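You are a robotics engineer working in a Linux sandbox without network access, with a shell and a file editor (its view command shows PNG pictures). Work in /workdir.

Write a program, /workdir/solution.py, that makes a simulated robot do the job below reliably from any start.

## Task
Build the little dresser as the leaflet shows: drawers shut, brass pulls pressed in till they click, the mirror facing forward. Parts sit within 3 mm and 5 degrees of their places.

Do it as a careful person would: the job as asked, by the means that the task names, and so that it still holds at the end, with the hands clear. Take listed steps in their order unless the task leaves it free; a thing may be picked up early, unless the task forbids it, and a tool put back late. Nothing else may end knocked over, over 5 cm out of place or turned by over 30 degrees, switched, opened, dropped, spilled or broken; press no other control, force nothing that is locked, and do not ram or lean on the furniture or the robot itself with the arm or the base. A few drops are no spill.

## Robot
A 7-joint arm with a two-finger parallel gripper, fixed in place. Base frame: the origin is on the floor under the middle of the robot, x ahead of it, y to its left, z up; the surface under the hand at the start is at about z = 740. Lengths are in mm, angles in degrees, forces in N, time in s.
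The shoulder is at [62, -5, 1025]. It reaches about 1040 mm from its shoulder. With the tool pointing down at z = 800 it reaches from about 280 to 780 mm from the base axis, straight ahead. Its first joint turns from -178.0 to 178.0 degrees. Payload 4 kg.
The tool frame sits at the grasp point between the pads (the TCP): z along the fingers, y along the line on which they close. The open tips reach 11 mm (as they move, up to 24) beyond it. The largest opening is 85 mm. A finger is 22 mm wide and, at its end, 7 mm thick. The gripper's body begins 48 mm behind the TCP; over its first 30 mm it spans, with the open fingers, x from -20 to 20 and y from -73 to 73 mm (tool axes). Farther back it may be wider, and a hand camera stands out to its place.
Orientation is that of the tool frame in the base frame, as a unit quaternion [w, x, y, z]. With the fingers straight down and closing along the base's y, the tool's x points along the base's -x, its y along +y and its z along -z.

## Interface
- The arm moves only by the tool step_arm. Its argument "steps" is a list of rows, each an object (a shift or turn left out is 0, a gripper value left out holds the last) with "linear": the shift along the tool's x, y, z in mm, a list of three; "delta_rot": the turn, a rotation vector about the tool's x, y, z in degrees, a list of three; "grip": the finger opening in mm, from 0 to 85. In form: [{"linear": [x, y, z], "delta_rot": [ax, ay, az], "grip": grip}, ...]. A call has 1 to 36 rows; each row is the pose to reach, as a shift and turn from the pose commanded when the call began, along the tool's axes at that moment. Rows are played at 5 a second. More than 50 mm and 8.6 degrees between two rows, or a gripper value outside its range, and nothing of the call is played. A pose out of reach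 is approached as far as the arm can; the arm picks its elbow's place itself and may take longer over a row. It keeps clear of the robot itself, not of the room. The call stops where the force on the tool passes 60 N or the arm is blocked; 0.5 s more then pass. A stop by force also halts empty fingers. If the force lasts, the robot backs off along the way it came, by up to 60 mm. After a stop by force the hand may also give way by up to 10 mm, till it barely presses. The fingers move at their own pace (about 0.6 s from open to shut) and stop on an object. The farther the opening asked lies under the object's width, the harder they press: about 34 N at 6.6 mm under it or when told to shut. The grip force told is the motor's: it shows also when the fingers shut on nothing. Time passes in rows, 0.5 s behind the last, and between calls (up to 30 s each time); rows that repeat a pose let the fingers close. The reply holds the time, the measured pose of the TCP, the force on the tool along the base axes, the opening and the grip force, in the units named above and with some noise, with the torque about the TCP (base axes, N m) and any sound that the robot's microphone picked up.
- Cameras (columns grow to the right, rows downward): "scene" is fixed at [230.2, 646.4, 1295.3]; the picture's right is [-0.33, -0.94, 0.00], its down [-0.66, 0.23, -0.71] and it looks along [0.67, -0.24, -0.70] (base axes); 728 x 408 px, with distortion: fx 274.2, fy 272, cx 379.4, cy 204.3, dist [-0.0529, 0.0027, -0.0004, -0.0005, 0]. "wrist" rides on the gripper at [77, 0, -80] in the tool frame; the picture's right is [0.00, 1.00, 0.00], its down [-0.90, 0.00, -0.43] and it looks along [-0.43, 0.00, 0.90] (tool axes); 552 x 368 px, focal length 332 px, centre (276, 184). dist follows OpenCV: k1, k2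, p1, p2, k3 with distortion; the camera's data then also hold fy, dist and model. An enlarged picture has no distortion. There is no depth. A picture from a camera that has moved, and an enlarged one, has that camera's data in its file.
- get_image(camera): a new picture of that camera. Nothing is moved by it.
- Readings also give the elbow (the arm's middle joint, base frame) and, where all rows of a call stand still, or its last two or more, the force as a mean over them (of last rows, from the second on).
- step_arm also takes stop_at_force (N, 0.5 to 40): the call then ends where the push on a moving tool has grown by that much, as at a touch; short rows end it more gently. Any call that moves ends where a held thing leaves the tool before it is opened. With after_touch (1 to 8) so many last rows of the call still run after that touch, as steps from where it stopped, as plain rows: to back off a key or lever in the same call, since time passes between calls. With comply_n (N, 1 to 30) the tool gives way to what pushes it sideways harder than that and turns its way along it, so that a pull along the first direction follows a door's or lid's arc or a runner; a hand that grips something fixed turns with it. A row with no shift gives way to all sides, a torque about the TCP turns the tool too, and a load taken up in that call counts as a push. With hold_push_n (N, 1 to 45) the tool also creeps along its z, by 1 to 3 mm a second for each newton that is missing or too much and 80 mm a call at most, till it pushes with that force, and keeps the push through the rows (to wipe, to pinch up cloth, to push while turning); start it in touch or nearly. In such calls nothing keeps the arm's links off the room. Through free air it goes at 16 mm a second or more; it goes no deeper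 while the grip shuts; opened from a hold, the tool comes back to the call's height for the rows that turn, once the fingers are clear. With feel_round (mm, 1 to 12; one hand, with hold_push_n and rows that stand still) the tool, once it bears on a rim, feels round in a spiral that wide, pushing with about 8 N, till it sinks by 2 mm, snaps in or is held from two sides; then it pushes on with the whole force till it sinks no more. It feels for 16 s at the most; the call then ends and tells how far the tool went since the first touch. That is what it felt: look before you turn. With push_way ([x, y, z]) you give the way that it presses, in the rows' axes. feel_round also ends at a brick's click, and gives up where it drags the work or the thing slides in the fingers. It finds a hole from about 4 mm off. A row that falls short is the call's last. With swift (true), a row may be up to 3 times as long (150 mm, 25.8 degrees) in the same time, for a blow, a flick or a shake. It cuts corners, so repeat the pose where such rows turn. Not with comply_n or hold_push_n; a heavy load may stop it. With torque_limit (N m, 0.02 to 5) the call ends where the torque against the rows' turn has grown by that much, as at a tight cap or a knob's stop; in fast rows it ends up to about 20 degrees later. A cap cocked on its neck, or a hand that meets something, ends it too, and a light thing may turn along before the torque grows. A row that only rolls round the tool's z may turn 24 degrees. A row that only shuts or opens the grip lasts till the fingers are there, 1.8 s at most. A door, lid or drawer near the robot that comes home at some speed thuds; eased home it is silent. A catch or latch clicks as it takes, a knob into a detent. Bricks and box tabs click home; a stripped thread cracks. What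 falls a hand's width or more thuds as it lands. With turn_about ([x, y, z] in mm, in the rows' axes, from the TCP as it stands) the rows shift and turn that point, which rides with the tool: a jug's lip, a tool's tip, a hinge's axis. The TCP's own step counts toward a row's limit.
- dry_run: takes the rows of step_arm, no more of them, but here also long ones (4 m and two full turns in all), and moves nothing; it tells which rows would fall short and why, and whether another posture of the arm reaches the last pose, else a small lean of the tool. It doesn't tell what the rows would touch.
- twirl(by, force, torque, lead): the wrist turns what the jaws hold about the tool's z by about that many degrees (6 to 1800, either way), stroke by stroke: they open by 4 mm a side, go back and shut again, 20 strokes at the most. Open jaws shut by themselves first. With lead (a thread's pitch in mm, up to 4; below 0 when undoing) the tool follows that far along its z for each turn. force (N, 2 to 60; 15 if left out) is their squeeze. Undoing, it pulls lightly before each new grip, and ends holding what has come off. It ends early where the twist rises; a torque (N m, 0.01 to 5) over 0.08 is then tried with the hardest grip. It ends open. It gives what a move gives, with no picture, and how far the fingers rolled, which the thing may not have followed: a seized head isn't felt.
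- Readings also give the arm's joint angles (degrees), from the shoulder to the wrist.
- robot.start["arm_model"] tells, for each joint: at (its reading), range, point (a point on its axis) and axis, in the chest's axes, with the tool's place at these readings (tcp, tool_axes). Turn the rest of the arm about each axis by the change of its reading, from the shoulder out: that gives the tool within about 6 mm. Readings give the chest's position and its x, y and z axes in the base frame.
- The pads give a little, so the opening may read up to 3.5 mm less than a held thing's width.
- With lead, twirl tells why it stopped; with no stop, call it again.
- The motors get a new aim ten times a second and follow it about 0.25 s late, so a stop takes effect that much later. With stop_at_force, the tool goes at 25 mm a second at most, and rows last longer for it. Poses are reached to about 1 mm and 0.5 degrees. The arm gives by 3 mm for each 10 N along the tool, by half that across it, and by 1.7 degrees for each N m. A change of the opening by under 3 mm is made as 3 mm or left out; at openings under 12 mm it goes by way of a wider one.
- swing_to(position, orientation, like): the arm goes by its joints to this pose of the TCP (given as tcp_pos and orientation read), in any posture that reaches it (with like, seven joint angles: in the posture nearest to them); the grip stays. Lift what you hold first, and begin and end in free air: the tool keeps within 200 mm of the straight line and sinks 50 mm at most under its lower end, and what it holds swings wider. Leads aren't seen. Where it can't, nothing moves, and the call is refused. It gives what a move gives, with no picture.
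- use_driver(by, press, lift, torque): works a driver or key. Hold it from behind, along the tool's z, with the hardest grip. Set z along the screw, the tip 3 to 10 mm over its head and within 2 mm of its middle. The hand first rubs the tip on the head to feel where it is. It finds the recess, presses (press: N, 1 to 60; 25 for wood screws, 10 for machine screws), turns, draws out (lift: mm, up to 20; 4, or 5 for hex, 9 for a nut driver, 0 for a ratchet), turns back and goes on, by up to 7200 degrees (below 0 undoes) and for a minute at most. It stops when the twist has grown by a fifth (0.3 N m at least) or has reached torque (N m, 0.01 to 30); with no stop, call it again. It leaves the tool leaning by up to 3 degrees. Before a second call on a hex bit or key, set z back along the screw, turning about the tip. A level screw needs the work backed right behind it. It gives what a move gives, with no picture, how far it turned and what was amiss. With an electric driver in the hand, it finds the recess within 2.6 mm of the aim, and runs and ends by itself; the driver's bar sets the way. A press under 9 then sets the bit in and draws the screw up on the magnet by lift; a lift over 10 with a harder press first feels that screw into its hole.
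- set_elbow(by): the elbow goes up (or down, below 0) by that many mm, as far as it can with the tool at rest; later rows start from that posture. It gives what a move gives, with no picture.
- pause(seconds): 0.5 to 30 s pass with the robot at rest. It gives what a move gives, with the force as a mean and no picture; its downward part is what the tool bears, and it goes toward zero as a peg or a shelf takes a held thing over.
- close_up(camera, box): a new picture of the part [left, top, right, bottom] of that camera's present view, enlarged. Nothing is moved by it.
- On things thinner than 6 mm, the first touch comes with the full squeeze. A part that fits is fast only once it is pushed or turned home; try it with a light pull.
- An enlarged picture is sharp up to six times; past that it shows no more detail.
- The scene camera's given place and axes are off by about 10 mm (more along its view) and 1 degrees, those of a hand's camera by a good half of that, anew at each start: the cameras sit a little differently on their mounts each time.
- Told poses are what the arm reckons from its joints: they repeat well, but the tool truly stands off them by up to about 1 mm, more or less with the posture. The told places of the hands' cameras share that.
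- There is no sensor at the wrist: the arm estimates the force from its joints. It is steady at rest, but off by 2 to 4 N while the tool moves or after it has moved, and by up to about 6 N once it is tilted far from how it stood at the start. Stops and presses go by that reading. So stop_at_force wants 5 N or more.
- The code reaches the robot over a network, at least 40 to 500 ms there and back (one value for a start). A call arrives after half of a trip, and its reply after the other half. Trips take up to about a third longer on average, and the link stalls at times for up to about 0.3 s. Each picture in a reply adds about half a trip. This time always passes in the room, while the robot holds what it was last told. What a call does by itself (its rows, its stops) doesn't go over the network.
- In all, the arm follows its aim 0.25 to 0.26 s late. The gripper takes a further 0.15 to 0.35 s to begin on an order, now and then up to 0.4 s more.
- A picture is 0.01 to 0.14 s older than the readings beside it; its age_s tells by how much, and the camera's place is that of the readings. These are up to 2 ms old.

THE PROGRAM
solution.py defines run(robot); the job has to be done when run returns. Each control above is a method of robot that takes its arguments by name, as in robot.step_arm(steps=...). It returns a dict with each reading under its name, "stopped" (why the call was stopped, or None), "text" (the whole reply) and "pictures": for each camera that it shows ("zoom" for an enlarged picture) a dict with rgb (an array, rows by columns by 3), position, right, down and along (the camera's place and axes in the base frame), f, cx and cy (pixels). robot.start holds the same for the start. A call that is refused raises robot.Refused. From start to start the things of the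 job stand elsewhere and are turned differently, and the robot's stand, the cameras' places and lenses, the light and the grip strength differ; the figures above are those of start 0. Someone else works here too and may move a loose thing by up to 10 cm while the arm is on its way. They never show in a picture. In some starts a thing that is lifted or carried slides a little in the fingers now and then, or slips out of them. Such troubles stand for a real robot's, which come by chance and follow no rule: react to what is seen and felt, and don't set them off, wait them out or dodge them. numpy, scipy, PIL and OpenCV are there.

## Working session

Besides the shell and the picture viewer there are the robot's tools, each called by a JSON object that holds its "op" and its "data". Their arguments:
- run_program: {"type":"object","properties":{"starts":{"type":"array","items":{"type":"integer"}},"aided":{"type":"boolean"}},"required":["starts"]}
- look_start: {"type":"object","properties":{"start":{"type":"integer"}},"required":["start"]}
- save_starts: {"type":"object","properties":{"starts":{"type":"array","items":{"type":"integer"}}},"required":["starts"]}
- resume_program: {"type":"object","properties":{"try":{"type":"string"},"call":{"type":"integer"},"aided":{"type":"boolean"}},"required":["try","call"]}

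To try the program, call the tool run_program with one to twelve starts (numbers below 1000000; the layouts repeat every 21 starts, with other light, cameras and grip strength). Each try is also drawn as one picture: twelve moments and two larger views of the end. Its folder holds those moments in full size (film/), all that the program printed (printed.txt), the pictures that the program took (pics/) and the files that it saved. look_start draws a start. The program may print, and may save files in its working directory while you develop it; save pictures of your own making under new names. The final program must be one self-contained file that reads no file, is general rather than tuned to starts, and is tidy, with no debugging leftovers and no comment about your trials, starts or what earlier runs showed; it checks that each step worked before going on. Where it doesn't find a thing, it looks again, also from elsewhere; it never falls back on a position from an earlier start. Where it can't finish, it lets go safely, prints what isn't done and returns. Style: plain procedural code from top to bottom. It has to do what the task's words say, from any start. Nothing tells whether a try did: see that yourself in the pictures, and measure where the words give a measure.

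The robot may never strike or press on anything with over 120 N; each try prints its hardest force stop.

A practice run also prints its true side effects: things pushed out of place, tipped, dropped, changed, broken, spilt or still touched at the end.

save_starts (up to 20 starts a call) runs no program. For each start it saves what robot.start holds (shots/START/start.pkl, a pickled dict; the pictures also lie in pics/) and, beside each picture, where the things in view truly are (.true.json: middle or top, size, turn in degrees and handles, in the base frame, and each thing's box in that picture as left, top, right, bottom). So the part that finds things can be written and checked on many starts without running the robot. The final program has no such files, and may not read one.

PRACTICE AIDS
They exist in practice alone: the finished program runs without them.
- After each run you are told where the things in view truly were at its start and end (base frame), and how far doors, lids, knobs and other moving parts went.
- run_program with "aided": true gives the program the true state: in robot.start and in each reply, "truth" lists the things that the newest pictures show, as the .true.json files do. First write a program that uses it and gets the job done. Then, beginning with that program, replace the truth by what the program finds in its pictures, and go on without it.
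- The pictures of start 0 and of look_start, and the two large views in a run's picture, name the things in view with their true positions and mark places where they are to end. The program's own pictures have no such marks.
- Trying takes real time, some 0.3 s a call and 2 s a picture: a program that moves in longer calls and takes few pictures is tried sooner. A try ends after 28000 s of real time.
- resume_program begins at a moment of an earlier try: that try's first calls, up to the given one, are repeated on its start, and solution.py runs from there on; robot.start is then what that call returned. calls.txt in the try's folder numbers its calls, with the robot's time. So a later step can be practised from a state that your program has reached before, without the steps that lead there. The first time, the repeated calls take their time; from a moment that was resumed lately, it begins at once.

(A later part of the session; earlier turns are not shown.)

```bash
cd /workdir; cat src/a_head.py src/b_parts.py src/c_arm.py
```

```text
"""Builds the little dresser from its kit, step by step as the leaflet shows.

Every thing of the kit has a model made of boxes.  The hand camera finds the things by their
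colours and measures them by their edges; the same boxes keep the arm's ways clear.
Lengths are in mm, angles in degrees, forces in N.  A pose is a 4x4 matrix.
"""
from copy import deepcopy
from functools import cache
from itertools import product
from types import SimpleNamespace

import cv2
import numpy as np
from scipy.optimize import least_squares
from scipy.spatial.transform import Rotation


class Trouble(Exception):
    """A step could not be done."""


class Impasse(Trouble):
    """A trouble that is likely to be the same at the next try."""


# ---------------------------------------------------------------- poses

def pose(shift=(0, 0, 0), turn=(0, 0, 0)):
    """The pose with this shift and rotation vector."""
    result = np.eye(4)
    result[:3, :3] = cv2.Rodrigues(np.radians(np.asarray(turn, float)))[0]
    result[:3, 3] = shift
    return result


def shift(x=0, y=0, z=0):
    return pose((x, y, z))


def turn(x=0, y=0, z=0):
    return pose(turn=(x, y, z))


def inverse(frame):
    return np.linalg.inv(frame)


def apply(frame, points):
    return np.asarray(points, float) @ frame[:3, :3].T + frame[:3, 3]


def offset(start, end):
    """The shift and rotation vector, in the axes of `start`, that lead from there to `end`."""
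    step = inverse(start) @ end
    return np.r_[step[:3, 3], Rotation.from_matrix(step[:3, :3]).as_rotvec(degrees=True)]


def moved(frame, by):
    return frame @ pose(by[:3], by[3:])


def apart(start, end):
    """The distance and the angle between two poses."""
    by = offset(start, end)
    return np.linalg.norm(by[:3]), np.linalg.norm(by[3:])


def bearing(vector):
    return np.degrees(np.arctan2(vector[1], vector[0]))


def downward(heading=0, lean=0):
    """Fingers down, the camera's side towards `heading`, the tips swung that way by `lean`."""
    return turn(z=heading) @ turn(x=180) @ turn(y=lean)


# ---------------------------------------------------------------- the kit

GREY, GREEN, RED, PALE, PURPLE, BRASS, GLASS = range(7)


def block(x0, x1, y0, y1, z0, z1, colour, holes=()):
    """A box less its holes, as rows of x0, x1, y0, y1, z0, z1 and colour."""
    boxes = [[*sorted((x0, x1)), *sorted((y0, y1)), z0, z1, colour]]
    for hole in holes:
        hole = np.sort(np.reshape(hole, (3, 2))).ravel()
        rest = []
        for box in boxes:
            if any(hole[i] >= box[i + 1] or hole[i + 1] <= box[i] for i in (0, 2, 4)):
                rest.append(box)
                continue
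            for i in (4, 2, 0):
                if hole[i] > box[i]:
                    rest.append(box[:i + 1] + [hole[i]] + box[i + 2:])
                    box[i] = hole[i]
                if hole[i + 1] < box[i + 1]:
                    rest.append(box[:i] + [hole[i + 1]] + box[i + 1:])
                    box[i + 1] = hole[i + 1]
        boxes = rest
    return boxes


def rod(radius, y0, y1, colour):
    """A round rod along y, as a stack of boxes."""
    levels = radius * np.array([-1, -0.82, -0.45, 0.45, 0.82, 1])
    return [[-half, half, y0, y1, low, high, colour] for low, high, half
            in zip(levels, levels[1:], radius * np.array([0.4, 0.77, 1, 0.77, 0.4]))]


def side_panel(inward):
    return (block(-5, 5, -56, 64, 0, 128, RED, [(0, 6 * inward, 50.3, 57.3, -1, 129)])
            + block(-5, 5, -48, 48, -14, 0, RED) + block(-5, 5, -38, 38, 128, 133, RED)
            + block(-3, 3, -36, 36, 133, 135, RED)
            + block(5 * inward, 12 * inward, -53.5, 47, 37, 42, PALE)
            + block(5 * inward, 12 * inward, -53.5, 47, 79, 84, PALE))


def mirror_pin(side):
    """A brass pin; its end face, seen at a slant, mirrors the surroundings."""
    return (block(61 * side, 78.7 * side, -3, 3, 56, 68, BRASS)
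            + block(78.7 * side, 79.1 * side, -3, 3, 56, 68, GLASS))


# In a part's own frame x runs along the dresser's width, y to its back and z up.
BOXES = {kind: np.array(boxes, float) for kind, boxes in {
    "plinth": block(-108, 108, -70, 70, -20, 0, GREEN,
                    [(x - 5.5, x + 5.5, -48.5, 48.5, -15, 1) for x in (-90.25, 90.25)]),
    "left side": side_panel(1),
    "right side": side_panel(-1),
    "back": block(-89.5, 89.5, -3, 3, 0, 127, PALE),
    "drawer": block(-93.7, 93.7, -9, 0, 0, 40, RED) + block(-78, 78, 0, 97, 0, 4, PURPLE)
    + block(-84, 84, 0, 103, 0, 32.4, PALE, [(-78, 78, -1, 97, -1, 33)]),
    "top": block(-105.8, 105.8, -69, 69, 0, 20, RED,
                 [(x - 6.5, x + 6.5, 30.5, 43.5, 8, 21) for x in (-70, 70)])
    + block(-43, 43, -11, 11, 20, 36, PURPLE),
    "pull": rod(8, -14, 0, BRASS) + block(-2.7, 2.7, 0, 8, -2.7, 2.7, BRASS),
    "post": block(-4.7, 4.7, -4.7, 4.7, 0, 1.5, RED) + block(-6, 6, -6, 6, 1.5, 78, RED)
    + block(-6, 6, -7.5, 7.5, 78, 98, RED, [(-7, 7, -3.5, 3.5, 84, 99)]),
    "mirror": block(-61, 61, -4, 4, 0, 100, RED, [(-55, 55, -5, -3, 6, 94)])
    + block(-55, 55, -4, -3, 6, 94, GLASS)
    + mirror_pin(-1) + mirror_pin(1),
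    "rack": block(-120, 120, -98, 98, 0, 20, PALE,
                  [(x - half, x + half, -93, 93, 6, 21)
                   for x, half in ((96, 5.85), (32, 5.85), (-32, 4), (-96, 5))]),
    "post holder": block(-45, 45, -20, 20, 0, 16, PALE,
                         [(x - 6.9, x + 6.9, -6.9, 6.9, 4, 17) for x in (-25, 25)]),
    "pull holder": block(-60, 60, -18, 18, 0, 12, PALE,
                         [(x - 8.35, x + 8.35, -12, 3.3, 7, 13) for x in (-40, 0, 40)]),
    "leaflet": block(-210, 210, 0, 12, 0, 297, GREY) + block(50, 148, -1, 0, 18, 83, RED)
    + block(-128, -78, -1, 0, 22, 65, RED) + block(-185, -120, -1, 0, 210, 238, GREEN),
}.items()}

# How the things that stand free rest on the table.
RESTING = {"plinth": shift(z=22), "leaflet": shift(z=7) @ turn(x=-30)}

# Where the parts wait in their stands, and where they go on the plinth.
STOCK = {
    "rack": {"right side": shift(96, -2, 20), "left side": shift(32, -2, 20),
             "back": pose((-32, 0, 6), (0, 0, 90)), "mirror": pose((-96, 0, 6), (0, 0, 90))},
    "post holder": {"post 1": shift(-25, 0, 4), "post 2": shift(25, 0, 4)},
    "pull holder": {"pull 1": shift(-40, 3, 15), "pull 2": shift(0, 3, 15),
                    "pull 3": shift(40, 3, 15)},
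}
LEVELS = (0, 42, 84)
PLACES = {"plinth": np.eye(4), "left side": shift(x=-90.25), "right side": shift(x=90.25),
          "back": shift(y=53.8), "top": shift(z=128), "mirror": shift(0, 37, 164),
          "post 1": shift(-70, 37, 136), "post 2": shift(70, 37, 136),
          **{f"drawer {i + 1}": shift(0, -56, z) for i, z in enumerate(LEVELS)},
          **{f"pull {i + 1}": shift(0, -65, z + 20.6) for i, z in enumerate(LEVELS)}}


def kind_of(name):
    return name.rstrip(" 123")


def boxes_of(name):
    return BOXES[kind_of(name)]


def corners_of(name, frame=np.eye(4)):
    """The corners of a thing's bounding box."""
    boxes = boxes_of(name)
    return apply(frame, list(product(*zip(boxes[:, 0:6:2].min(0), boxes[:, 1:6:2].max(0)))))


def middle_of(name, frame=np.eye(4)):
    return corners_of(name, frame).mean(0)


def bulk_of(name):
    """The area of the largest face of a thing's bounding box."""
    return np.sort(np.ptp(corners_of(name), axis=0))[1:].prod()


# ---------------------------------------------------------------- the arm and its ways

UPPER_ARM, FOREARM, HAND = 420.8, 314.4, 309.5
LOWEST = np.array([-175, -126, -175, 12, -175, -117, -175])
HIGHEST = np.array([175, 126, 175, 145, 175, 117, 175])
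MAST = np.array([-110, 175])
SWIVELS = np.arange(-80.0, 81, 10)
MOUNT = shift(77, 0, -80) @ turn(y=-25.5) @ turn(z=90)

state = SimpleNamespace()


def begin(robot):
    """Sets up what the program knows at the start."""
    state.robot = robot
    state.mishaps = (Trouble, robot.Refused, ValueError)
    state.reply = robot.start
    state.shoulder = np.array(robot.start["chest position"]) + (60, 0, 0)
    state.camera_error = np.eye(4)
    state.joint_errors = np.zeros(7)
    state.aim = measured()
    state.opening = 85
    state.table = 740.0
    state.unseen = 220
    state.poses = {}
    state.riders = {"plinth": {}, **deepcopy(STOCK)}
    state.stances = {name: np.eye(4) for name in PLACES}
    state.lost = {}
    state.sounds = ""
    state.doubt = 0
    state.balks = []
    state.held = None
    state.random = np.random.default_rng(0)


def tips(opening):
    """How far the finger tips stand out beyond the TCP."""
    return np.sqrt(57.15 ** 2 - (opening / 2 - 5.5) ** 2) - 32.7


@cache
def hand_boxes(opening):
    pad, tip = opening / 2, tips(opening)
    boxes = (block(-20, 20, -73, 73, -78, tip - 62, GREY) + block(-30, 30, -66, 66, -100, -78, GREY)
             + block(-38, 38, -38, 38, -160, -100, GREY) + block(-46, 46, -46, 46, -355, -160, GREY)
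             + block(0, 88, -46, 46, -170, -128, GREY) + block(-56, -30, -22, 22, -122, -80, GREY))
    for side in (-1, 1):
        boxes += (block(-11, 11, side * pad, side * (pad + 8), tip - 20, tip, GREY)
                  + block(-13.5, 13.5, side * pad, side * (pad + 20), tip - 38, tip - 20, GREY)
                  + block(-19.5, 19.5, side * pad, side * min(pad + 42, 74), tip - 62, tip - 38, GREY))
    return np.array(boxes + block(38, 100, -22, 22, -115, -68, GREY))


@cache
def hand_corners(opening):
    return np.concatenate([list(product(*box[:6].reshape(3, 2))) for box in hand_boxes(opening)])


def about(axis, angles):
    return Rotation.from_euler(axis, np.reshape(angles, (-1, 1))).as_matrix()


def links(joints):
    """The axes of the upper arm and of the forearm for rows of joint angles."""
    q = np.radians(np.atleast_2d(joints)).T
    upper = about("z", q[0]) @ about("y", q[1])
    return upper, upper @ about("z", -q[2]) @ about("y", q[3])


def tool_at(joints):
    """The tool's poses for rows of joint angles."""
    q = np.radians(np.atleast_2d(joints)).T
    upper, fore = links(joints)
    hand = fore @ about("z", -q[4]) @ about("y", q[5]) @ about("z", np.pi - q[6])
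    tools = np.tile(np.eye(4), (len(hand), 1, 1))
    tools[:, :3, :3] = hand
    tools[:, :3, 3] = state.shoulder + (UPPER_ARM * upper + FOREARM * fore + HAND * hand)[:, :, 2]
    return tools


def standoff(joints, errors):
    """How the tool stands off the pose that the arm reckons, if its joints read wrong by so much."""
    reckoned, true = tool_at([joints, joints + errors])
    return inverse(reckoned) @ true


def measured():
    """The tool's pose by the last readings."""
    w, x, y, z = state.reply["orientation"]
    told = pose(state.reply["tcp_pos"], Rotation.from_quat((x, y, z, w)).as_rotvec(degrees=True))
    return told @ standoff(state.reply["joint angles"], state.joint_errors)


def off_mast(joints):
    """How far the arm's middle line stays from the mast on the robot's stand."""
    upper, fore = links(joints)
    elbow = UPPER_ARM * upper[:, None, :2, 2]
    shares = np.linspace(0, 1, 9)[:, None]
    line = np.concatenate([shares * elbow, elbow + shares * FOREARM * fore[:, None, :2, 2]], 1)
    return np.linalg.norm(line - MAST, axis=2).min(1)


def joints_for(tool):
    """The joint angles for a pose, a row for each swivel, and their margins to the limits."""
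    wrist = tool[:3, 3] - HAND * tool[:3, 2] - state.shoulder
    bend = (wrist @ wrist - UPPER_ARM ** 2 - FOREARM ** 2) / (2 * UPPER_ARM * FOREARM)
    q3 = np.radians(SWIVELS)
    q4 = np.full(len(q3), np.arccos(np.clip(bend, -1, 1)))
    x, y = FOREARM * np.sin(q4) * np.cos(q3), -FOREARM * np.sin(q4) * np.sin(q3)
    z = UPPER_ARM + FOREARM * np.cos(q4)
    out = np.sqrt(np.maximum(x ** 2 + z ** 2 - wrist[2] ** 2, 0))
    q2 = np.arctan2(out, wrist[2]) - np.arctan2(x, z)
    q1 = np.arctan2(wrist[1], wrist[0]) - np.arctan2(y, out)
    shoulder = np.degrees([q1, q2, q3, q4]).T
    hand = links(shoulder)[1].transpose(0, 2, 1) @ tool[:3, :3]
    q5 = -np.arctan2(hand[:, 1, 2], hand[:, 0, 2])
    q6 = np.arccos(np.clip(hand[:, 2, 2], -1, 1))
    q7 = np.arctan2(hand[:, 2, 1], hand[:, 2, 0])
    joints = np.c_[shoulder, np.degrees([q5, q6, q7]).T]
    margin = np.minimum.reduce([np.minimum(joints - LOWEST, HIGHEST - joints).min(1), joints[:, 5],
                                (out - 100) / 4, (off_mast(joints) - 90) / 2])
    return joints, margin - 30 * max(bend - 1, 0)


def posture(*tools):
    """The joint angles for the first pose, in the swivel that suits all the poses, and its ease."""
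    joints, margins = zip(*(joints_for(tool) for tool in tools))
    ease = np.minimum(np.min(margins, 0), 25) - 0.08 * np.abs(SWIVELS)
    ease[np.ptp(joints, axis=0).max(1) > 120] = -99
    best = ease.argmax()
    return joints[0][best], ease[best]


def solids(frames, boxes):
    """The middles, axes and half sizes of the boxes at each of the frames."""
    frames = np.reshape(frames, (-1, 4, 4))
    low, high = boxes[:, 0:6:2], boxes[:, 1:6:2]
    middles = (low + high) / 2 @ frames[:, :3, :3].transpose(0, 2, 1) + frames[:, None, :3, 3]
    return (middles.reshape(-1, 3), np.repeat(frames[:, :3, :3], len(boxes), 0),
            np.tile((high - low) / 2, (len(frames), 1)))


def joined(*many):
    """Several sets of solids as one."""
    return [np.concatenate(column) for column in zip(*many)]


def obstacles(without=()):
    """The table, the robot's foot and all known things but the held one."""
    fixed = block(*(state.shoulder[[0, 0, 1, 1]] + (-60, 60, -60, 60)), 0, 1090, GREY)
    if "table" not in without:
        fixed += block(-2000, 2000, -2000, 2000, 0, state.table + state.unseen, GREY)
    return joined(solids(np.eye(4), np.array(fixed)),
                  *(solids(frame, boxes_of(name)) for name, frame in state.poses.items()
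                    if name != state.held and name not in without))


def clearance(frames, boxes, others):
    """For each frame, how far the boxes stay from the other solids; told up to 40 mm."""
    middle, axes, half = solids(frames, boxes)
    gaps = np.full(len(middle), 40.0)
    local = np.einsum("ijk,jkl->ijl", middle[:, None] - others[0], others[1])
    rough = np.linalg.norm(np.maximum(np.abs(local) - others[2], 0), axis=2)
    i, j = np.nonzero(rough - np.linalg.norm(half, axis=1)[:, None] < 40)
    own = axes[i].transpose(0, 2, 1) @ others[1][j]
    plain = np.broadcast_to(np.eye(3), own.shape)
    across = np.cross(own[:, :, None], plain[:, None]).reshape(-1, 9, 3)
    across[np.linalg.norm(across, axis=2) < 1e-3] = (0, 0, 1)
    across /= np.linalg.norm(across, axis=2, keepdims=True)
    ways = np.concatenate([own, plain, across], 1)
    room = (np.abs(ways @ local[i, j, :, None]) - np.abs(ways) @ others[2][j, :, None]
            - np.abs(ways @ own.transpose(0, 2, 1)) @ half[i, :, None])
    np.minimum.at(gaps, i, room.max((1, 2)))
    return gaps.reshape(-1, len(boxes)).min(1)


def room_along(tools, others):
    """The clearance of the hand and of what it holds at each of these poses."""
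    gaps = clearance(tools, hand_boxes(state.opening), others)
    if state.held:
        gaps = np.minimum(gaps, clearance(tools @ state.grasp, boxes_of(state.held), others))
    return gaps


def lose(name, frame):
    """Notes that a part is missing, and where it last was."""
    state.lost[name] = middle_of(name, frame)
    for table in (state.poses, state.stances, *state.riders.values()):
        table.pop(name, None)


def heed(reply, aim):
    """Takes in the reply to a move; tells whether the move ran to its end."""
    state.reply = reply
    state.sounds += str(reply.get("heard", ""))
    state.aim = measured() if reply["stopped"] else aim
    if state.held and (reply["gripper_width"] < state.hold.width - 4.5
                       or "left the tool" in str(reply["stopped"])):
        name, state.held = state.held, None
        lose(name, state.aim @ state.grasp)
        raise Trouble(f"the {name} slipped out of the fingers")
    return not reply["stopped"]


def settle():
    heed(state.robot.pause(seconds=0.6), state.aim)


def grip(opening):
    """Opens or shuts the fingers with the tool at rest; tells how wide they stand then."""
    heed(state.robot.step_arm(steps=3 * [{"grip": opening}]), state.aim)
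    state.opening = max(opening, state.reply["gripper_width"])
    return state.reply["gripper_width"]


def follow(tools, **options):
    """Moves the tool through these poses, one a row; tells whether nothing stopped it."""
    for first in range(0, len(tools), 33):
        batch = list(tools[first:first + 33])
        steps = [offset(state.aim, tool) for tool in batch + 2 * batch[-1:]]
        rows = [{"linear": list(by[:3]), "delta_rot": list(by[3:])} for by in steps]
        if not heed(state.robot.step_arm(steps=rows, **options), batch[-1]):
            return False
    return True


def slide(goal, pace=20.0, **options):
    """Moves the tool straight to a pose, `pace` mm a row; tells whether nothing stopped it."""
    by = offset(state.aim, goal)
    count = int(max(np.linalg.norm(by[:3]) / pace, np.linalg.norm(by[3:]) / 4) + 1)
    return follow([moved(state.aim, by * (i + 1) / count) for i in range(count)], **options)


def creep(goal, force, pace=2.0):
    """Moves straight and slowly till the tool is there or meets this force; tells what is left."""
    slide(goal, pace, stop_at_force=force)
    return apart(measured(), goal)[0]


def waypoint(tool, height, reach):
    """The pose raised to a height and drawn in to a reach."""
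    result = tool.copy()
    out = tool[:2, 3] - state.shoulder[:2]
    result[:2, 3] -= out * max(1 - reach / np.linalg.norm(out), 0)
    result[2, 3] = max(tool[2, 3], height)
    return result


def routes(start, end):
    """Lists of postures that lead from one posture to another, the plainest first."""
    def raised(joints, height, reach):
        options, margins = joints_for(waypoint(tool_at(joints)[0], height, reach))
        cost = np.abs(options - joints).max(1) - 3 * np.minimum(margins, 10)
        return [options[cost.argmin()]] if margins[cost.argmin()] > 3 else []

    def ladder(joints, height):
        rungs = np.arange(tool_at(joints)[0, 2, 3] + 50, height - 20, 50)
        return [above for rung in rungs for above in raised(joints, rung, 1000)]

    levels = list(product((820, 870, 930, 1000, 1070, 1140, 1210), (800, 600, 500, 420)))
    found = [[start, end], [start, np.r_[(start[0] + end[0]) / 2, 20, 0, 80, 0, 70, (start[6] + end[6]) / 2], end]]
    for level in levels:
        first, last = raised(start, *level), raised(end, *level)
        found += [[start, *first, *last, end]] if first and last else []
        found += [[start, *one, end] for one in (first, last) if one]
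    yield from sorted(found, key=lambda way: np.linalg.norm(np.diff(way, axis=0), axis=1).sum())
    for level in levels:
        yield [start, *ladder(start, level[0]), *raised(start, *level),
               *raised(end, *level), *ladder(end, level[0])[::-1], end]
    for first, last in product((10, 25, 40), repeat=2):
        yield [start, start - first * np.eye(7)[1], end - last * np.eye(7)[1], end]


def route(start, end):
    """Postures that lead from one to the other, as clear of all things as can be."""
    others = obstacles()
    ends = tool_at([start, end])
    gaps = room_along(ends, others)
    best, best_share = None, 0.1
    for way in routes(start, end):
        path = np.concatenate([np.linspace(a, b, int(np.abs(b - a).max() / 2.5) + 3)
                               for a, b in zip(way, way[1:])])
        if off_mast(path).min() < min(88, off_mast(start)[0] - 5):
            continue
        tools = tool_at(path)
        gone = np.linalg.norm(tools[:, None, :3, 3] - ends[:, :3, 3], axis=2)
        need = np.clip((0.7 * gaps + 0.15 * gone).min(1), 3, 35)
        share = (room_along(tools, others) / need).min()
        if share > best_share + 0.05 * (best is not None and len(way) > len(best)):
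            best, best_share = way, share
        if share >= 1:
            break
    return best


def swing(tool, joints):
    """Moves to a nearby pose by the joints, or else straight."""
    told = tool @ inverse(standoff(joints, state.joint_errors))
    x, y, z, w = Rotation.from_matrix(told[:3, :3]).as_quat()
    try:
        reply = state.robot.swing_to(position=list(told[:3, 3]), orientation=[w, x, y, z],
                                     like=list(joints))
        arrived = heed(reply, tool)
    except state.robot.Refused:
        arrived = slide(tool)
    if not arrived:
        raise Trouble(f"the arm was stopped on its way: {state.reply['stopped']}")


def travel(goal, *later):
    """Takes the tool through free air to a pose, in a posture that also reaches the later ones.

    Tells whether there was a clear way.
    """
    end, ease = posture(goal, *later)
    way = route(np.array(state.reply["joint angles"]), end) if ease > 0 else None
    if way is None:
        return False
    stops = []
    for a, b in zip(way, way[1:]):
        count = int(np.ceil(np.abs((b - a) / (40, 30, 40, 40, 40, 40, 90)).max() - 0.05))
        stops += list(np.linspace(a, b, count + 1)[1:])
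    for joints in stops[:-1]:
        swing(tool_at(joints)[0], joints)
    swing(goal, end)
    settle()
    return True
```

```bash
cd /workdir; cat src/g_job.py
```

```text
# ---------------------------------------------------------------- measuring at close range

# How far a part may sit off its place in the dresser, or in its stand: shifts, then turns.
PLAY = {"left side": (0.4, 0.4, 0.2, 0.1, 0.5, 0.3), "right side": (0.4, 0.4, 0.2, 0.1, 0.5, 0.3),
        "back": (0.5, 0.4, 0.3, 0.3, 0.1, 0.2), "drawer": (0.8, 0.6, 0.4, 0.2, 0.1, 0.3),
        "top": (0.5, 0.5, 0.3, 0.1, 0.1, 0.3), "pull": (0.3, 0.5, 0.3, 0.3, 0.3, 0.3),
        "post": (0.3, 0.3, 0.2, 1.5, 1.5, 1), "mirror": (1.5, 0.5, 0.3, 2, 0.2, 0.4)}
STOCK_PLAY = {"left side": (0.6, 2, 0.3, 0.2, 1, 0.4), "right side": (0.6, 2, 0.3, 0.2, 1, 0.4),
              "back": (3, 1, 0.3, 4, 0.1, 0.6), "mirror": (3, 1, 0.3, 3, 0.1, 0.6),
              "post": (0.5, 0.5, 0.2, 2, 2, 1.5)}

# How a part may move between the pads (down, aside, and turning): in a good hold, and in a poor one.
SLIDES = [*product((0, 5, 10, 15, 20), (0, -5, 5), (0,)), *product((0,), (0,), (-8, -5, -2.5, 2.5, 5, 8))]
SWAYS = SLIDES + list(product((0, -8), (0,), range(-44, 45, 4)))


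def zoom_on(view, points, margin=15):
    """An enlarged view of these points."""
    pixels = pixels_of(view, points)
    size = np.array(view.free.shape[::-1], float)
    low, high = np.clip(pixels.min(0) - margin, 0, size), np.clip(pixels.max(0) + margin, 0, size)
    half = size * np.clip(((high - low) / size).max(), 0.25, 0.6) / 2
    middle = np.clip((low + high) / 2, half, size - half)
    return look(box=list(np.r_[middle - half, middle + half]))


def brass_share(name, frame, view):
    """How much of a pull at this pose shows as brass."""
    points = apply(frame, SKINS["pull"][0])
    at = pixel_index(view, pixels_of(view, 0.8 * points + 0.2 * middle_of(name, frame)))
    return view.colours[at][view.free[at], BRASS].sum() / max(view.free[at].sum(), 100)


def sight_pull(name, view):
    """Measures a pull that lies in its pocket or loose; tells whether it is there."""
    frame, miss = state.poses[name], 0
    if stand_of(name) == name:
        spread = (5, 5, 0, 0, 0, 10) if name in state.stances else (1.5, 1.5, 0.3, 1, 0, 3)
        frame, miss = fit_pull(name, [frame], [zoom_on(view, corners_of(name, frame), 50)], spread)
        note(name, frame)
    return miss < (0.4 if name in state.stances else 0.8) and brass_share(name, frame, view) > 0.4


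def sight_stock(name):
    """Measures a waiting part from above it; tells whether it is still about where it was."""
    stand, kind = stand_of(name), kind_of(name)
    views = [look()]
    if stand != name and not refine(stand, views):
        there = False
        if find_again(stand):
            return False
    elif kind == "pull":
        there = sight_pull(name, views[0])
    elif stand == name and name in state.stances and state.stances[name][2, 2] > 0.99:
        there = refine(name, views)
        if not there and find_again(name):
            return False
    else:
        views.append(zoom_on(views[0], corners_of(name, state.poses[name])))
        spread = STOCK_PLAY[kind] if stand != name and state.stances[name][2, 2] > 0.99 else (
            (1, 1, 1, 0.6, 0.6, 0.6) if name not in state.stances else (2.5, 2.5, 2.5, 2, 2, 2))
        frame, share, _ = fit(name, state.poses[name], views, spread)
        there = share > 0.4
        note(name, frame)
    if not there:
        lose(name, state.poses[name])
        raise Trouble(f"the {name} is not where it was")
    return True


def sight_racked(name):
    """Measures how far along its slot a panel stands, which does not show well from one end."""
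    views = views_of(name, state.poses[name], 320, 2)
    refine("rack", views)
    frame, share, _ = fit(name, state.poses[name], views, (5, 5, 1, 2, 2, 1),
                          shift(*middle_of(name, state.poses[name])))
    if share > 0.5:
        note(name, frame)


def sight_dresser(name, views):
    """Measures the dresser, and the parts that are to take this one in."""
    frame, share, _ = fit("plinth", state.poses["plinth"], views, (1.5, 1.5, 0.5, 0.15, 0.15, 0.7))
    if share < 0.3:
        raise Trouble("the dresser is not where it was")
    note("plinth", frame)
    for host in hosts_of(name):
        if host != "plinth":
            note(host, fit(host, state.poses[host], views, PLAY[kind_of(host)])[0])


def nearest_foot(name, view):
    """The lowest of the held part's edge points that the view shows."""
    points = apply(state.poses[name], EDGES[kind_of(name)][0] + EDGES[kind_of(name)][2])
    points = points[view.free[pixel_index(view, pixels_of(view, points))]
                    & (cast(view.camera[:3, 3], points, {name: state.poses[name]})[0] > 0.999)]
    return points[points[:, 2] < points[:, 2].min(initial=1e6) + 10]


def sight_held(name, moves=()):
    """Measures how the part sits in the fingers; gives the views.

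    It is also looked for where it would be after each of these moves between the pads.
    """
    views = [look()]
    if kind_of(name) == "pull":
        return views
    tool = views[0].tool
    pads = tool @ state.hold.patch @ turn(y=bearing(-tool[2, 2::-2]))
    droop = 1.2 if kind_of(name) == "drawer" else 0.3
    if moves:
        frames = [fit(name, moved(pads, (aside, 0, down, 0, by, 0)) @ inverse(pads) @ tool @ state.taken, views,
                      (2 if aside or by else 0.5, 0.7, 2 if down or by else 0.6, droop, 0.5 + abs(by) / 30, 0.3),
                      pads)[0] for down, aside, by in moves]
        best = np.argmax([proof(name, frame, views[0]) + 2.5 * (i == 0) for i, frame in enumerate(frames)])
        if best or apart(tool @ state.taken, frames[0])[0] > 2:
            state.taken = centred(inverse(tool) @ frames[best], state.hold)
            state.poses[name] = tool @ state.taken
    foot = nearest_foot(name, views[0])
    if kind_of(name) not in BULKY and len(foot):
        views.append(zoom_on(views[0], foot, 60))
    aside = 0.3 if name == "mirror" else 1.2
    frame, share, _ = fit(name, tool @ state.taken, views, (aside, 0.7, 0.6, droop, 0.5, 0.3), pads)
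    state.grasp, state.poses[name] = inverse(tool) @ frame, frame
    if not moves and share < state.share - 0.1:
        return sight_held(name, SLIDES)
    if moves == SLIDES and share < 0.62:
        return sight_held(name, SWAYS)
    state.share = share
    return views


# ---------------------------------------------------------------- handling the parts

BULKY = ("drawer", "top")

# Where a part is tried next if it does not enter: for one that goes in downward, and level.
NUDGES = (((0, 0), (0, 0), (0, -1.5), (0, 1.5), (1.3, -0.7), (-1.3, -0.7), (1.3, 0.7), (-1.3, 0.7)),
          ((0, 0), (0, 1.8), (0, 0), (0, 3.6), (0, -1.5), (1.3, 1), (-1.3, 1), (0, 5.4)))


def go_to(goal, *later):
    if not travel(goal, *later):
        raise Trouble("no clear way for the arm")


def centred(grasp, hold):
    """The grasp nearest to this one in which the part lies flat between the pads, as in the hold."""
    miss = offset(np.eye(4), grasp @ hold.tool)
    return pose((miss[0], state.pad_middle, miss[2]), miss[3:] * (0, 1, 0)) @ inverse(hold.tool)


def take(name, hold):
    """Takes a part up; tells whether it was still about where the hold was planned for."""
    grip(max(60, hold.opening))
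    planned = picking(name, straightened(name) @ hold.skew, hold)
    go_to(*planned)
    if not sight_stock(name):
        return False
    frame = straightened(name) @ hold.skew
    above, on, lifted = picking(name, frame, hold)
    if apart(planned[1], on)[0] > 10:
        return False
    grip(hold.opening)
    deeper = 1.5 * (kind_of(name) == "pull")
    if creep(on @ shift(z=-20), 8, pace=5) > 2.5 or creep(shift(z=-deeper) @ on, 7) > 2.5 + deeper:
        slide(above)
        raise Trouble(f"the fingers were stopped on their way to the {name}")
    less, more = (4, 2) if np.allclose(hold.skew, np.eye(4)) else (9, 22)
    if not max(hold.width - less, 3) < grip(0) < hold.width + more:
        grip(hold.opening)
        slide(above)
        raise Trouble(f"the fingers missed the {name}")
    state.grasp = state.taken = state.at_first = centred(inverse(measured()) @ frame, hold)
    move_to_stand(name, None, frame)
    state.held, state.hold = name, hold
    lift(name, lifted[2, 3] - on[2, 3])
    return True


def lift(name, least):
    """Lifts the held part free; a panel in a poor hold may swing down, so it goes high and is measured."""
    poor = name in PANELS and state.hold.lever < np.inf
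    rises = np.array([shift(z=least + up) @ state.aim for up in range(0, 141, 20)])
    room = room_along(rises, obstacles())
    reached = [i == 0 or posture(rise, state.aim)[1] > 0 and room[:i + 1].min() > min(room[0], 0) - 3
               for i, rise in enumerate(rises)]
    merits = (np.clip(room, 0, 6) + poor * np.arange(len(rises))) * reached
    if creep(rises[merits.argmax()], 20, pace=4) > 3:
        raise Trouble(f"the {name} does not come free")
    if poor:
        sight_held(name, SWAYS)
        state.at_first = state.grasp


def sag():
    """How far the held part seems to have slid down in the fingers."""
    before, now = (middle_of(state.held, state.aim @ grasp)[2] for grasp in (state.at_first, state.grasp))
    return max(before - now, 0)


def let_go(name, stand):
    """Opens the fingers and draws the hand back."""
    state.held = None
    move_to_stand(name, stand, measured() @ state.grasp)
    grip(state.hold.opening)
    creep(state.aim @ shift(z=-HOVER), 12, pace=5)


def wriggle(name, pose_at, start, end, way, swing):
    """Feeds the held part in slowly, swinging it a little to all sides; tells whether it went."""
    middle = shift(*middle_of(name))
    tools = []
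    for i, out in enumerate(np.arange(start, end, -0.125)):
        aside = np.zeros(3)
        aside[way == 0] = swing * np.sin(2 * np.pi * i / np.array([11, 8]))
        wobble = pose(aside, (0, 0, 0.55 * np.sin(2 * np.pi * i / 6.3)))
        tools.append(pose_at(out) @ middle @ wobble @ inverse(middle) @ inverse(state.grasp))
    return follow(tools, stop_at_force=7)


def set_down(name, rest):
    """Brings the held part to a resting place and lets go."""
    spot = inverse(state.poses[rest.stand]) @ rest.frame if rest.stand else None
    depth = HANDLING[kind_of(name)].lift if rest.stand else 0

    def pose_at(out):
        return shift(z=out) @ (upright(state.poses[rest.stand]) @ spot if rest.stand else rest.frame)

    def tool(out):
        return pose_at(out) @ inverse(state.grasp)

    go_to(tool(depth + 35), tool(0))
    for attempt in range(4):
        if kind_of(name) != "pull":
            views = sight_held(name, SLIDES)
            if rest.stand and views[0].camera[2, 2] < -0.6:
                refine(rest.stand, views, (1.5, 1.5, 0.4, 0.1, 0.1, 0.6))
        if creep(tool(depth + 5), 6, pace=4) < 2 or not rest.stand:
            if attempt:
                wriggle(name, pose_at, depth + 2, depth - 4, np.array([0, 0, 1]), attempt / 2)
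            if creep(tool(-2.5 - sag()), 5, pace=1) < 7 + sag() + 2 * attempt or not rest.stand:
                slide(shift(z=0.7) @ state.aim)
                let_go(name, rest.stand)
                rest_at(name, rest, pose_at(0))
                return sight_racked(name) if rest.stand == "rack" else None
        slide(tool(depth + 12), 3)
    state.balks.append(rest.stand)
    raise Trouble(f"the {name} could not be set down")


def still_out(name, tool):
    """How far the held part is from its place, along its way in, with the tool at this pose."""
    return (inverse(place_of(name)) @ tool @ state.grasp)[:3, 3] @ HANDLING[kind_of(name)].way


def press_home(name, tool):
    """Pushes the held pull into its hole; tells whether it clicked."""
    creep(tool(-1), 8, pace=1.5)
    for out in range(-3, -12, -2):
        if ("snap" in state.sounds or still_out(name, measured()) > 5
                or np.linalg.norm(state.reply["wrist_force"]) > 14):
            break
        slide(tool(out), 2)
    return "snap" in state.sounds


def push_home(name, tool, slack):
    """Pushes the held part home; tells whether it came within `slack` of its place.

    A wide part that meets something at one end turns between the pads before any force is felt.
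    """
    how = HANDLING[kind_of(name)]
    if kind_of(name) in ("back", "top", "mirror"):
        before = state.grasp
        creep(tool(max(how.looks[-1] - 21, -1.5)), 7, pace=1.5)
        sight_held(name, SLIDES)
        if abs(offset(inverse(before), inverse(state.grasp))[4]) > 1.8:
            return False
    creep(tool(-2.5 - sag() * how.way[2]), 8, pace=2)
    return still_out(name, measured()) < slack


def take_up_play(name):
    """Draws a seated part forward within its play, since pushing the drawers in sets all back."""
    plinth = upright(state.poses["plinth"])
    behind = (inverse(plinth @ PLACES[name]) @ measured() @ state.grasp)[1, 3]
    creep(shift(*-np.clip(behind + 0.4, -1.8, 1.8) * plinth[:3, 1] + (0, 0, 0.7)) @ state.aim, 6, pace=0.5)


def put_in(name, chosen):
    """Brings the held part to its place, pushes it home and lets go."""
    how = HANDLING[kind_of(name)]
    aside = np.zeros(3)

    def pose_at(out):
        return on_way_in(name, out) @ shift(*aside) @ chosen.spin

    def tool(out):
        return pose_at(out) @ inverse(state.grasp)

    def sight(moves=()):
        views = sight_held(name, moves)
        if kind_of(name) not in BULKY:
            sight_dresser(name, views)

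    go_to(*(lane_of(name) @ chosen.spin @ inverse(state.grasp)))
    sight(SLIDES)
    for here, there in zip(how.looks, how.looks[1:]):
        if creep(tool(here), 6) > 2 or creep(tool(there), 6, pace=3) > 2:
            slide(tool(how.looks[0]), 3)
            raise Trouble(f"the {name} met something on its way in")
        sight()
    state.sounds = ""
    mouth = how.looks[-1] - 5
    for attempt, aside[how.way == 0] in enumerate(NUDGES[abs(how.way[1])]):
        creep(tool(mouth + 3), 7)
        if attempt or kind_of(name) in ("back", "mirror"):
            wriggle(name, pose_at, mouth + 2, mouth - 3.5, how.way, 1.0 if attempt else 0.3)
        # A part that is stopped again and again, well inside, has slid down unseen and is home.
        slack = np.clip(mouth - 4, 3.5, 16) if attempt > 1 and how.way[2] else 3.5
        if press_home(name, tool) if kind_of(name) == "pull" else push_home(name, tool, slack):
            if name in ("top", "mirror"):
                take_up_play(name)
            return let_go(name, "plinth")
        back = (how.looks[-1] - still_out(name, state.aim)) * place_of(name)[:3, :3] @ how.way
        slide(shift(*back) @ state.aim, 3)
        sight(SLIDES)
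    slide(tool(how.looks[0]), 3)
    raise Trouble(f"the {name} does not go into its place")


def shows_in_place(name, views):
    """Measures a part that was let go; tells whether it sits in its place."""
    note(name, place_of(name))
    sight_dresser(name, views)
    if kind_of(name) == "pull":
        return max(brass_share(name, place_of(name), view) for view in views) > 0.25
    frame, share, _ = fit(name, place_of(name), views, np.maximum(PLAY[kind_of(name)], 0.7))
    note(name, frame)
    return share > 0.55


def check(name):
    """Looks at a part that was put in, if need be also from elsewhere."""
    if not (shows_in_place(name, [look()]) or shows_in_place(name, views_of(name, place_of(name), 330, 3))):
        lose(name, state.poses[name])
        raise Trouble(f"the {name} does not show in its place")


def unseen_parts(views):
    """The parts of the dresser whose edges should show in these views, but do not."""
    found = []
    for name in state.riders["plinth"]:
        _, share, matches = fit(name, state.poses[name], views, np.maximum(PLAY[kind_of(name)], 0.7))
        if share < 0.5 and sum(lines.border.sum() for lines, *_ in matches) > 30:
            found.append(name)
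    return found


# ---------------------------------------------------------------- the job

def prepare():
    """Finds the kit, and how the camera sits on the hand."""
    state.white = white_of(state.robot.start["pictures"]["wrist"]["rgb"])
    views = survey()
    calibrate()
    views = [corrected(view) for view in views]
    for name in LOOSE[1:]:
        if name in state.poses:
            refine(name, [best_view(middle_of(name, state.poses[name]), views)], (6, 6, 0.5, 0.1, 0.1, 1.5))
    state.outline = np.concatenate([corners_of(name, frame)[:, :2] for name, frame in state.poses.items()])
    choose_front()


def preview(name):
    """Measures the dresser from near the pose in which a bulky part will hide it."""
    above = (place_of(name) @ (shift(z=60) if name == "top" else shift(y=35, z=100))
             @ ways_in(name, name)[0].hold.tool)
    sight_dresser(name, views_from([shift(z=up) @ above for up in (30, 0, 60)], 1))


def withdraw():
    """Draws the hand out from among the things, by the roomiest way."""
    if state.held:
        sight_held(state.held, SLIDES)
    else:
        grip(np.clip(state.reply["gripper_width"], 30, 85))
    others = obstacles()
    if room_along(state.aim[None], others)[0] < 25:
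        ways = [-state.aim[:3, 2], np.array([0, 0, 1]), -state.poses["plinth"][:3, 1]]
        paths = [np.array([shift(*far * way) @ state.aim for far in (5, 10, 20, 35, 50)]) for way in ways]
        creep(max(paths, key=lambda path: np.minimum(room_along(path, others), 10).sum())[-1], 15, pace=4)


def put_aside(ways=None):
    """Sets the held part down where it can be taken again, if possible in one of these ways."""
    look()
    hold = hold_of(inverse(state.grasp), state.hold.width, state.hold.opening, 0, lever=state.hold.lever)
    chosen = detour(state.held, ways, hold)
    if chosen.merit < HOPELESS:
        raise Impasse(f"there is no place to set the {state.held} down")
    set_down(state.held, chosen.rest)


def drag(name, start, end):
    """Drags a part along with the shut fingers pressing lightly on it, and looks where it is then."""
    grip(0)
    go_to(shift(z=40) @ start, start, end)
    creep(shift(z=-4) @ start, 6, pace=1.5)
    slide(shift(z=-1.2) @ state.aim)
    creep(end @ inverse(start) @ state.aim, 15, pace=4)
    slide(shift(z=40) @ state.aim)
    grip(60)
    lose(name, end @ inverse(start) @ state.poses[name])
    seek(name)


def recover():
    """Empties the hand, finds what is missing, and measures the things on the table anew."""
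    withdraw()
    if state.held:
        put_aside()
    for name in list(state.lost):
        seek(name)
        distance, angle = apart(state.poses[name], state.poses["plinth"] @ PLACES[name])
        if distance < 3 and angle < 4 and kind_of(name) != "pull":
            move_to_stand(name, "plinth", state.poses[name])
    views = views_of("plinth", state.poses["plinth"], 450, 2)
    if not refine("plinth", views, (6, 6, 0.5, 0.1, 0.1, 3)) and not find_again("plinth"):
        raise Impasse("the dresser is not to be found")
    for name in unseen_parts(views):
        check(name)


def advance(name):
    """Makes one move towards having a part in its place."""
    part, chosen = plan(name)
    if chosen.merit < HOPELESS:
        if stand_of(part) == part:
            if part in PANELS and (ends := way_to_drag(part)):
                return drag(part, *ends)
            lose(part, state.poses[part])
        raise Impasse(f"there is no way to take the {part}")
    if kind_of(name) in BULKY and not chosen.rest:
        preview(name)
    if not take(part, chosen.hold):
        return
    if not chosen.rest:
        put_in(name, chosen)
    elif apart(inverse(state.grasp), chosen.hold.tool)[1] > 5 and part in PANELS:
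        put_aside(ways_in(name, name) if part == name else None)
    else:
        set_down(part, chosen.rest)


def parts_left():
    return [name for name in STEPS if stand_of(name) != "plinth"]


def build(name):
    """Gets a part into its place, trying anew after a mishap; one that has come out goes first."""
    troubled, impasses, state.doubt, state.balks = False, 0, 0, []
    for _ in range(30):
        try:
            if troubled:
                recover()
            troubled = False
            step = min([name, *parts_left()], key=STEPS.index)
            if step in parts_left():
                advance(step)
            if step not in parts_left():
                check(step)
                if step == name:
                    return
        except state.mishaps as trouble:
            print(f"At the {name}: {trouble}.")
            troubled = True
            impasses += 1 if isinstance(trouble, Impasse) else 0.5 * bool(state.held)
            state.doubt = min(state.doubt + 5 * (not state.lost), 25)
            if impasses >= 4:
                break
    raise Trouble(f"the {name} could not be put in")


def inspect():
    """Takes the hand clear of the dresser and measures the parts' shifts and turns off their places."""
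    keep_above(200)
    state.unseen = 0
    grip(85)
    views = views_of("plinth", shift(z=90) @ state.poses["plinth"], 400, 3)
    refine("plinth", views)
    misses = {}
    for name in STEPS:
        if kind_of(name) != "pull":
            middle = shift(*middle_of(name))
            note(name, fit(name, state.poses[name], views, np.maximum(PLAY[kind_of(name)], 0.7))[0])
            misses[name] = offset(upright(state.poses["plinth"]) @ PLACES[name] @ middle,
                                  state.poses[name] @ middle)
    return misses


def touch_up(name, by):
    """Takes hold of a part that sits in the dresser, and shifts it a little along the plinth's axes."""
    way = ways_in(name, name)[0]
    above, on, _ = picking(name, state.poses[name] @ way.spin, way.hold)
    grip(way.hold.opening)
    go_to(above, on)
    if creep(on, 7, pace=3) < 2.5 and abs(grip(0) - way.hold.width) < 3:
        creep(shift(*state.poses["plinth"][:3, :3] @ by) @ state.aim, 8, pace=0.5)
        grip(way.hold.opening)
    creep(above, 12, pace=5)


def finish():
    """Centres the mirror and shuts drawers that have come out; tells which parts are still amiss."""
    misses = inspect()
    for _ in range(2):
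        touches = {name.replace("drawer", "pull"): (0, 0.5 - miss[1], 0)
                   for name, miss in misses.items() if kind_of(name) == "drawer" and miss[1] < -2}
        if abs(misses["mirror"][0]) > 1.3:
            touches["mirror"] = (-misses["mirror"][0], 0, 0.5)
        for name, by in touches.items():
            touch_up(name, by)
        if touches:
            misses = inspect()
    return [name for name, miss in misses.items()
            if np.linalg.norm(miss[:3]) > 3 or np.linalg.norm(miss[3:]) > 5]


def give_up():
    """Sets down what is held, or else lowers it till it touches, and takes the hand out of the way."""
    try:
        withdraw()
        if state.held:
            put_aside()
    except state.mishaps as trouble:
        print(f"While clearing away: {trouble}.")
    try:
        if state.held:
            creep(shift(z=state.table - state.aim[2, 3]) @ state.aim, 6, pace=4)
            let_go(state.held, None)
        keep_above(200)
    except state.mishaps as trouble:
        print(f"While clearing away: {trouble}.")


def run(robot):
    begin(robot)
    try:
        prepare()
        for name in STEPS:
            build(name)
        amiss = finish()
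        print(f"Not quite in place: {', '.join(amiss)}." if amiss else "The dresser is built.")
    except state.mishaps as trouble:
        print(f"Stopped, since {trouble}. Not put in: {', '.join(parts_left())}.")
        give_up()
```

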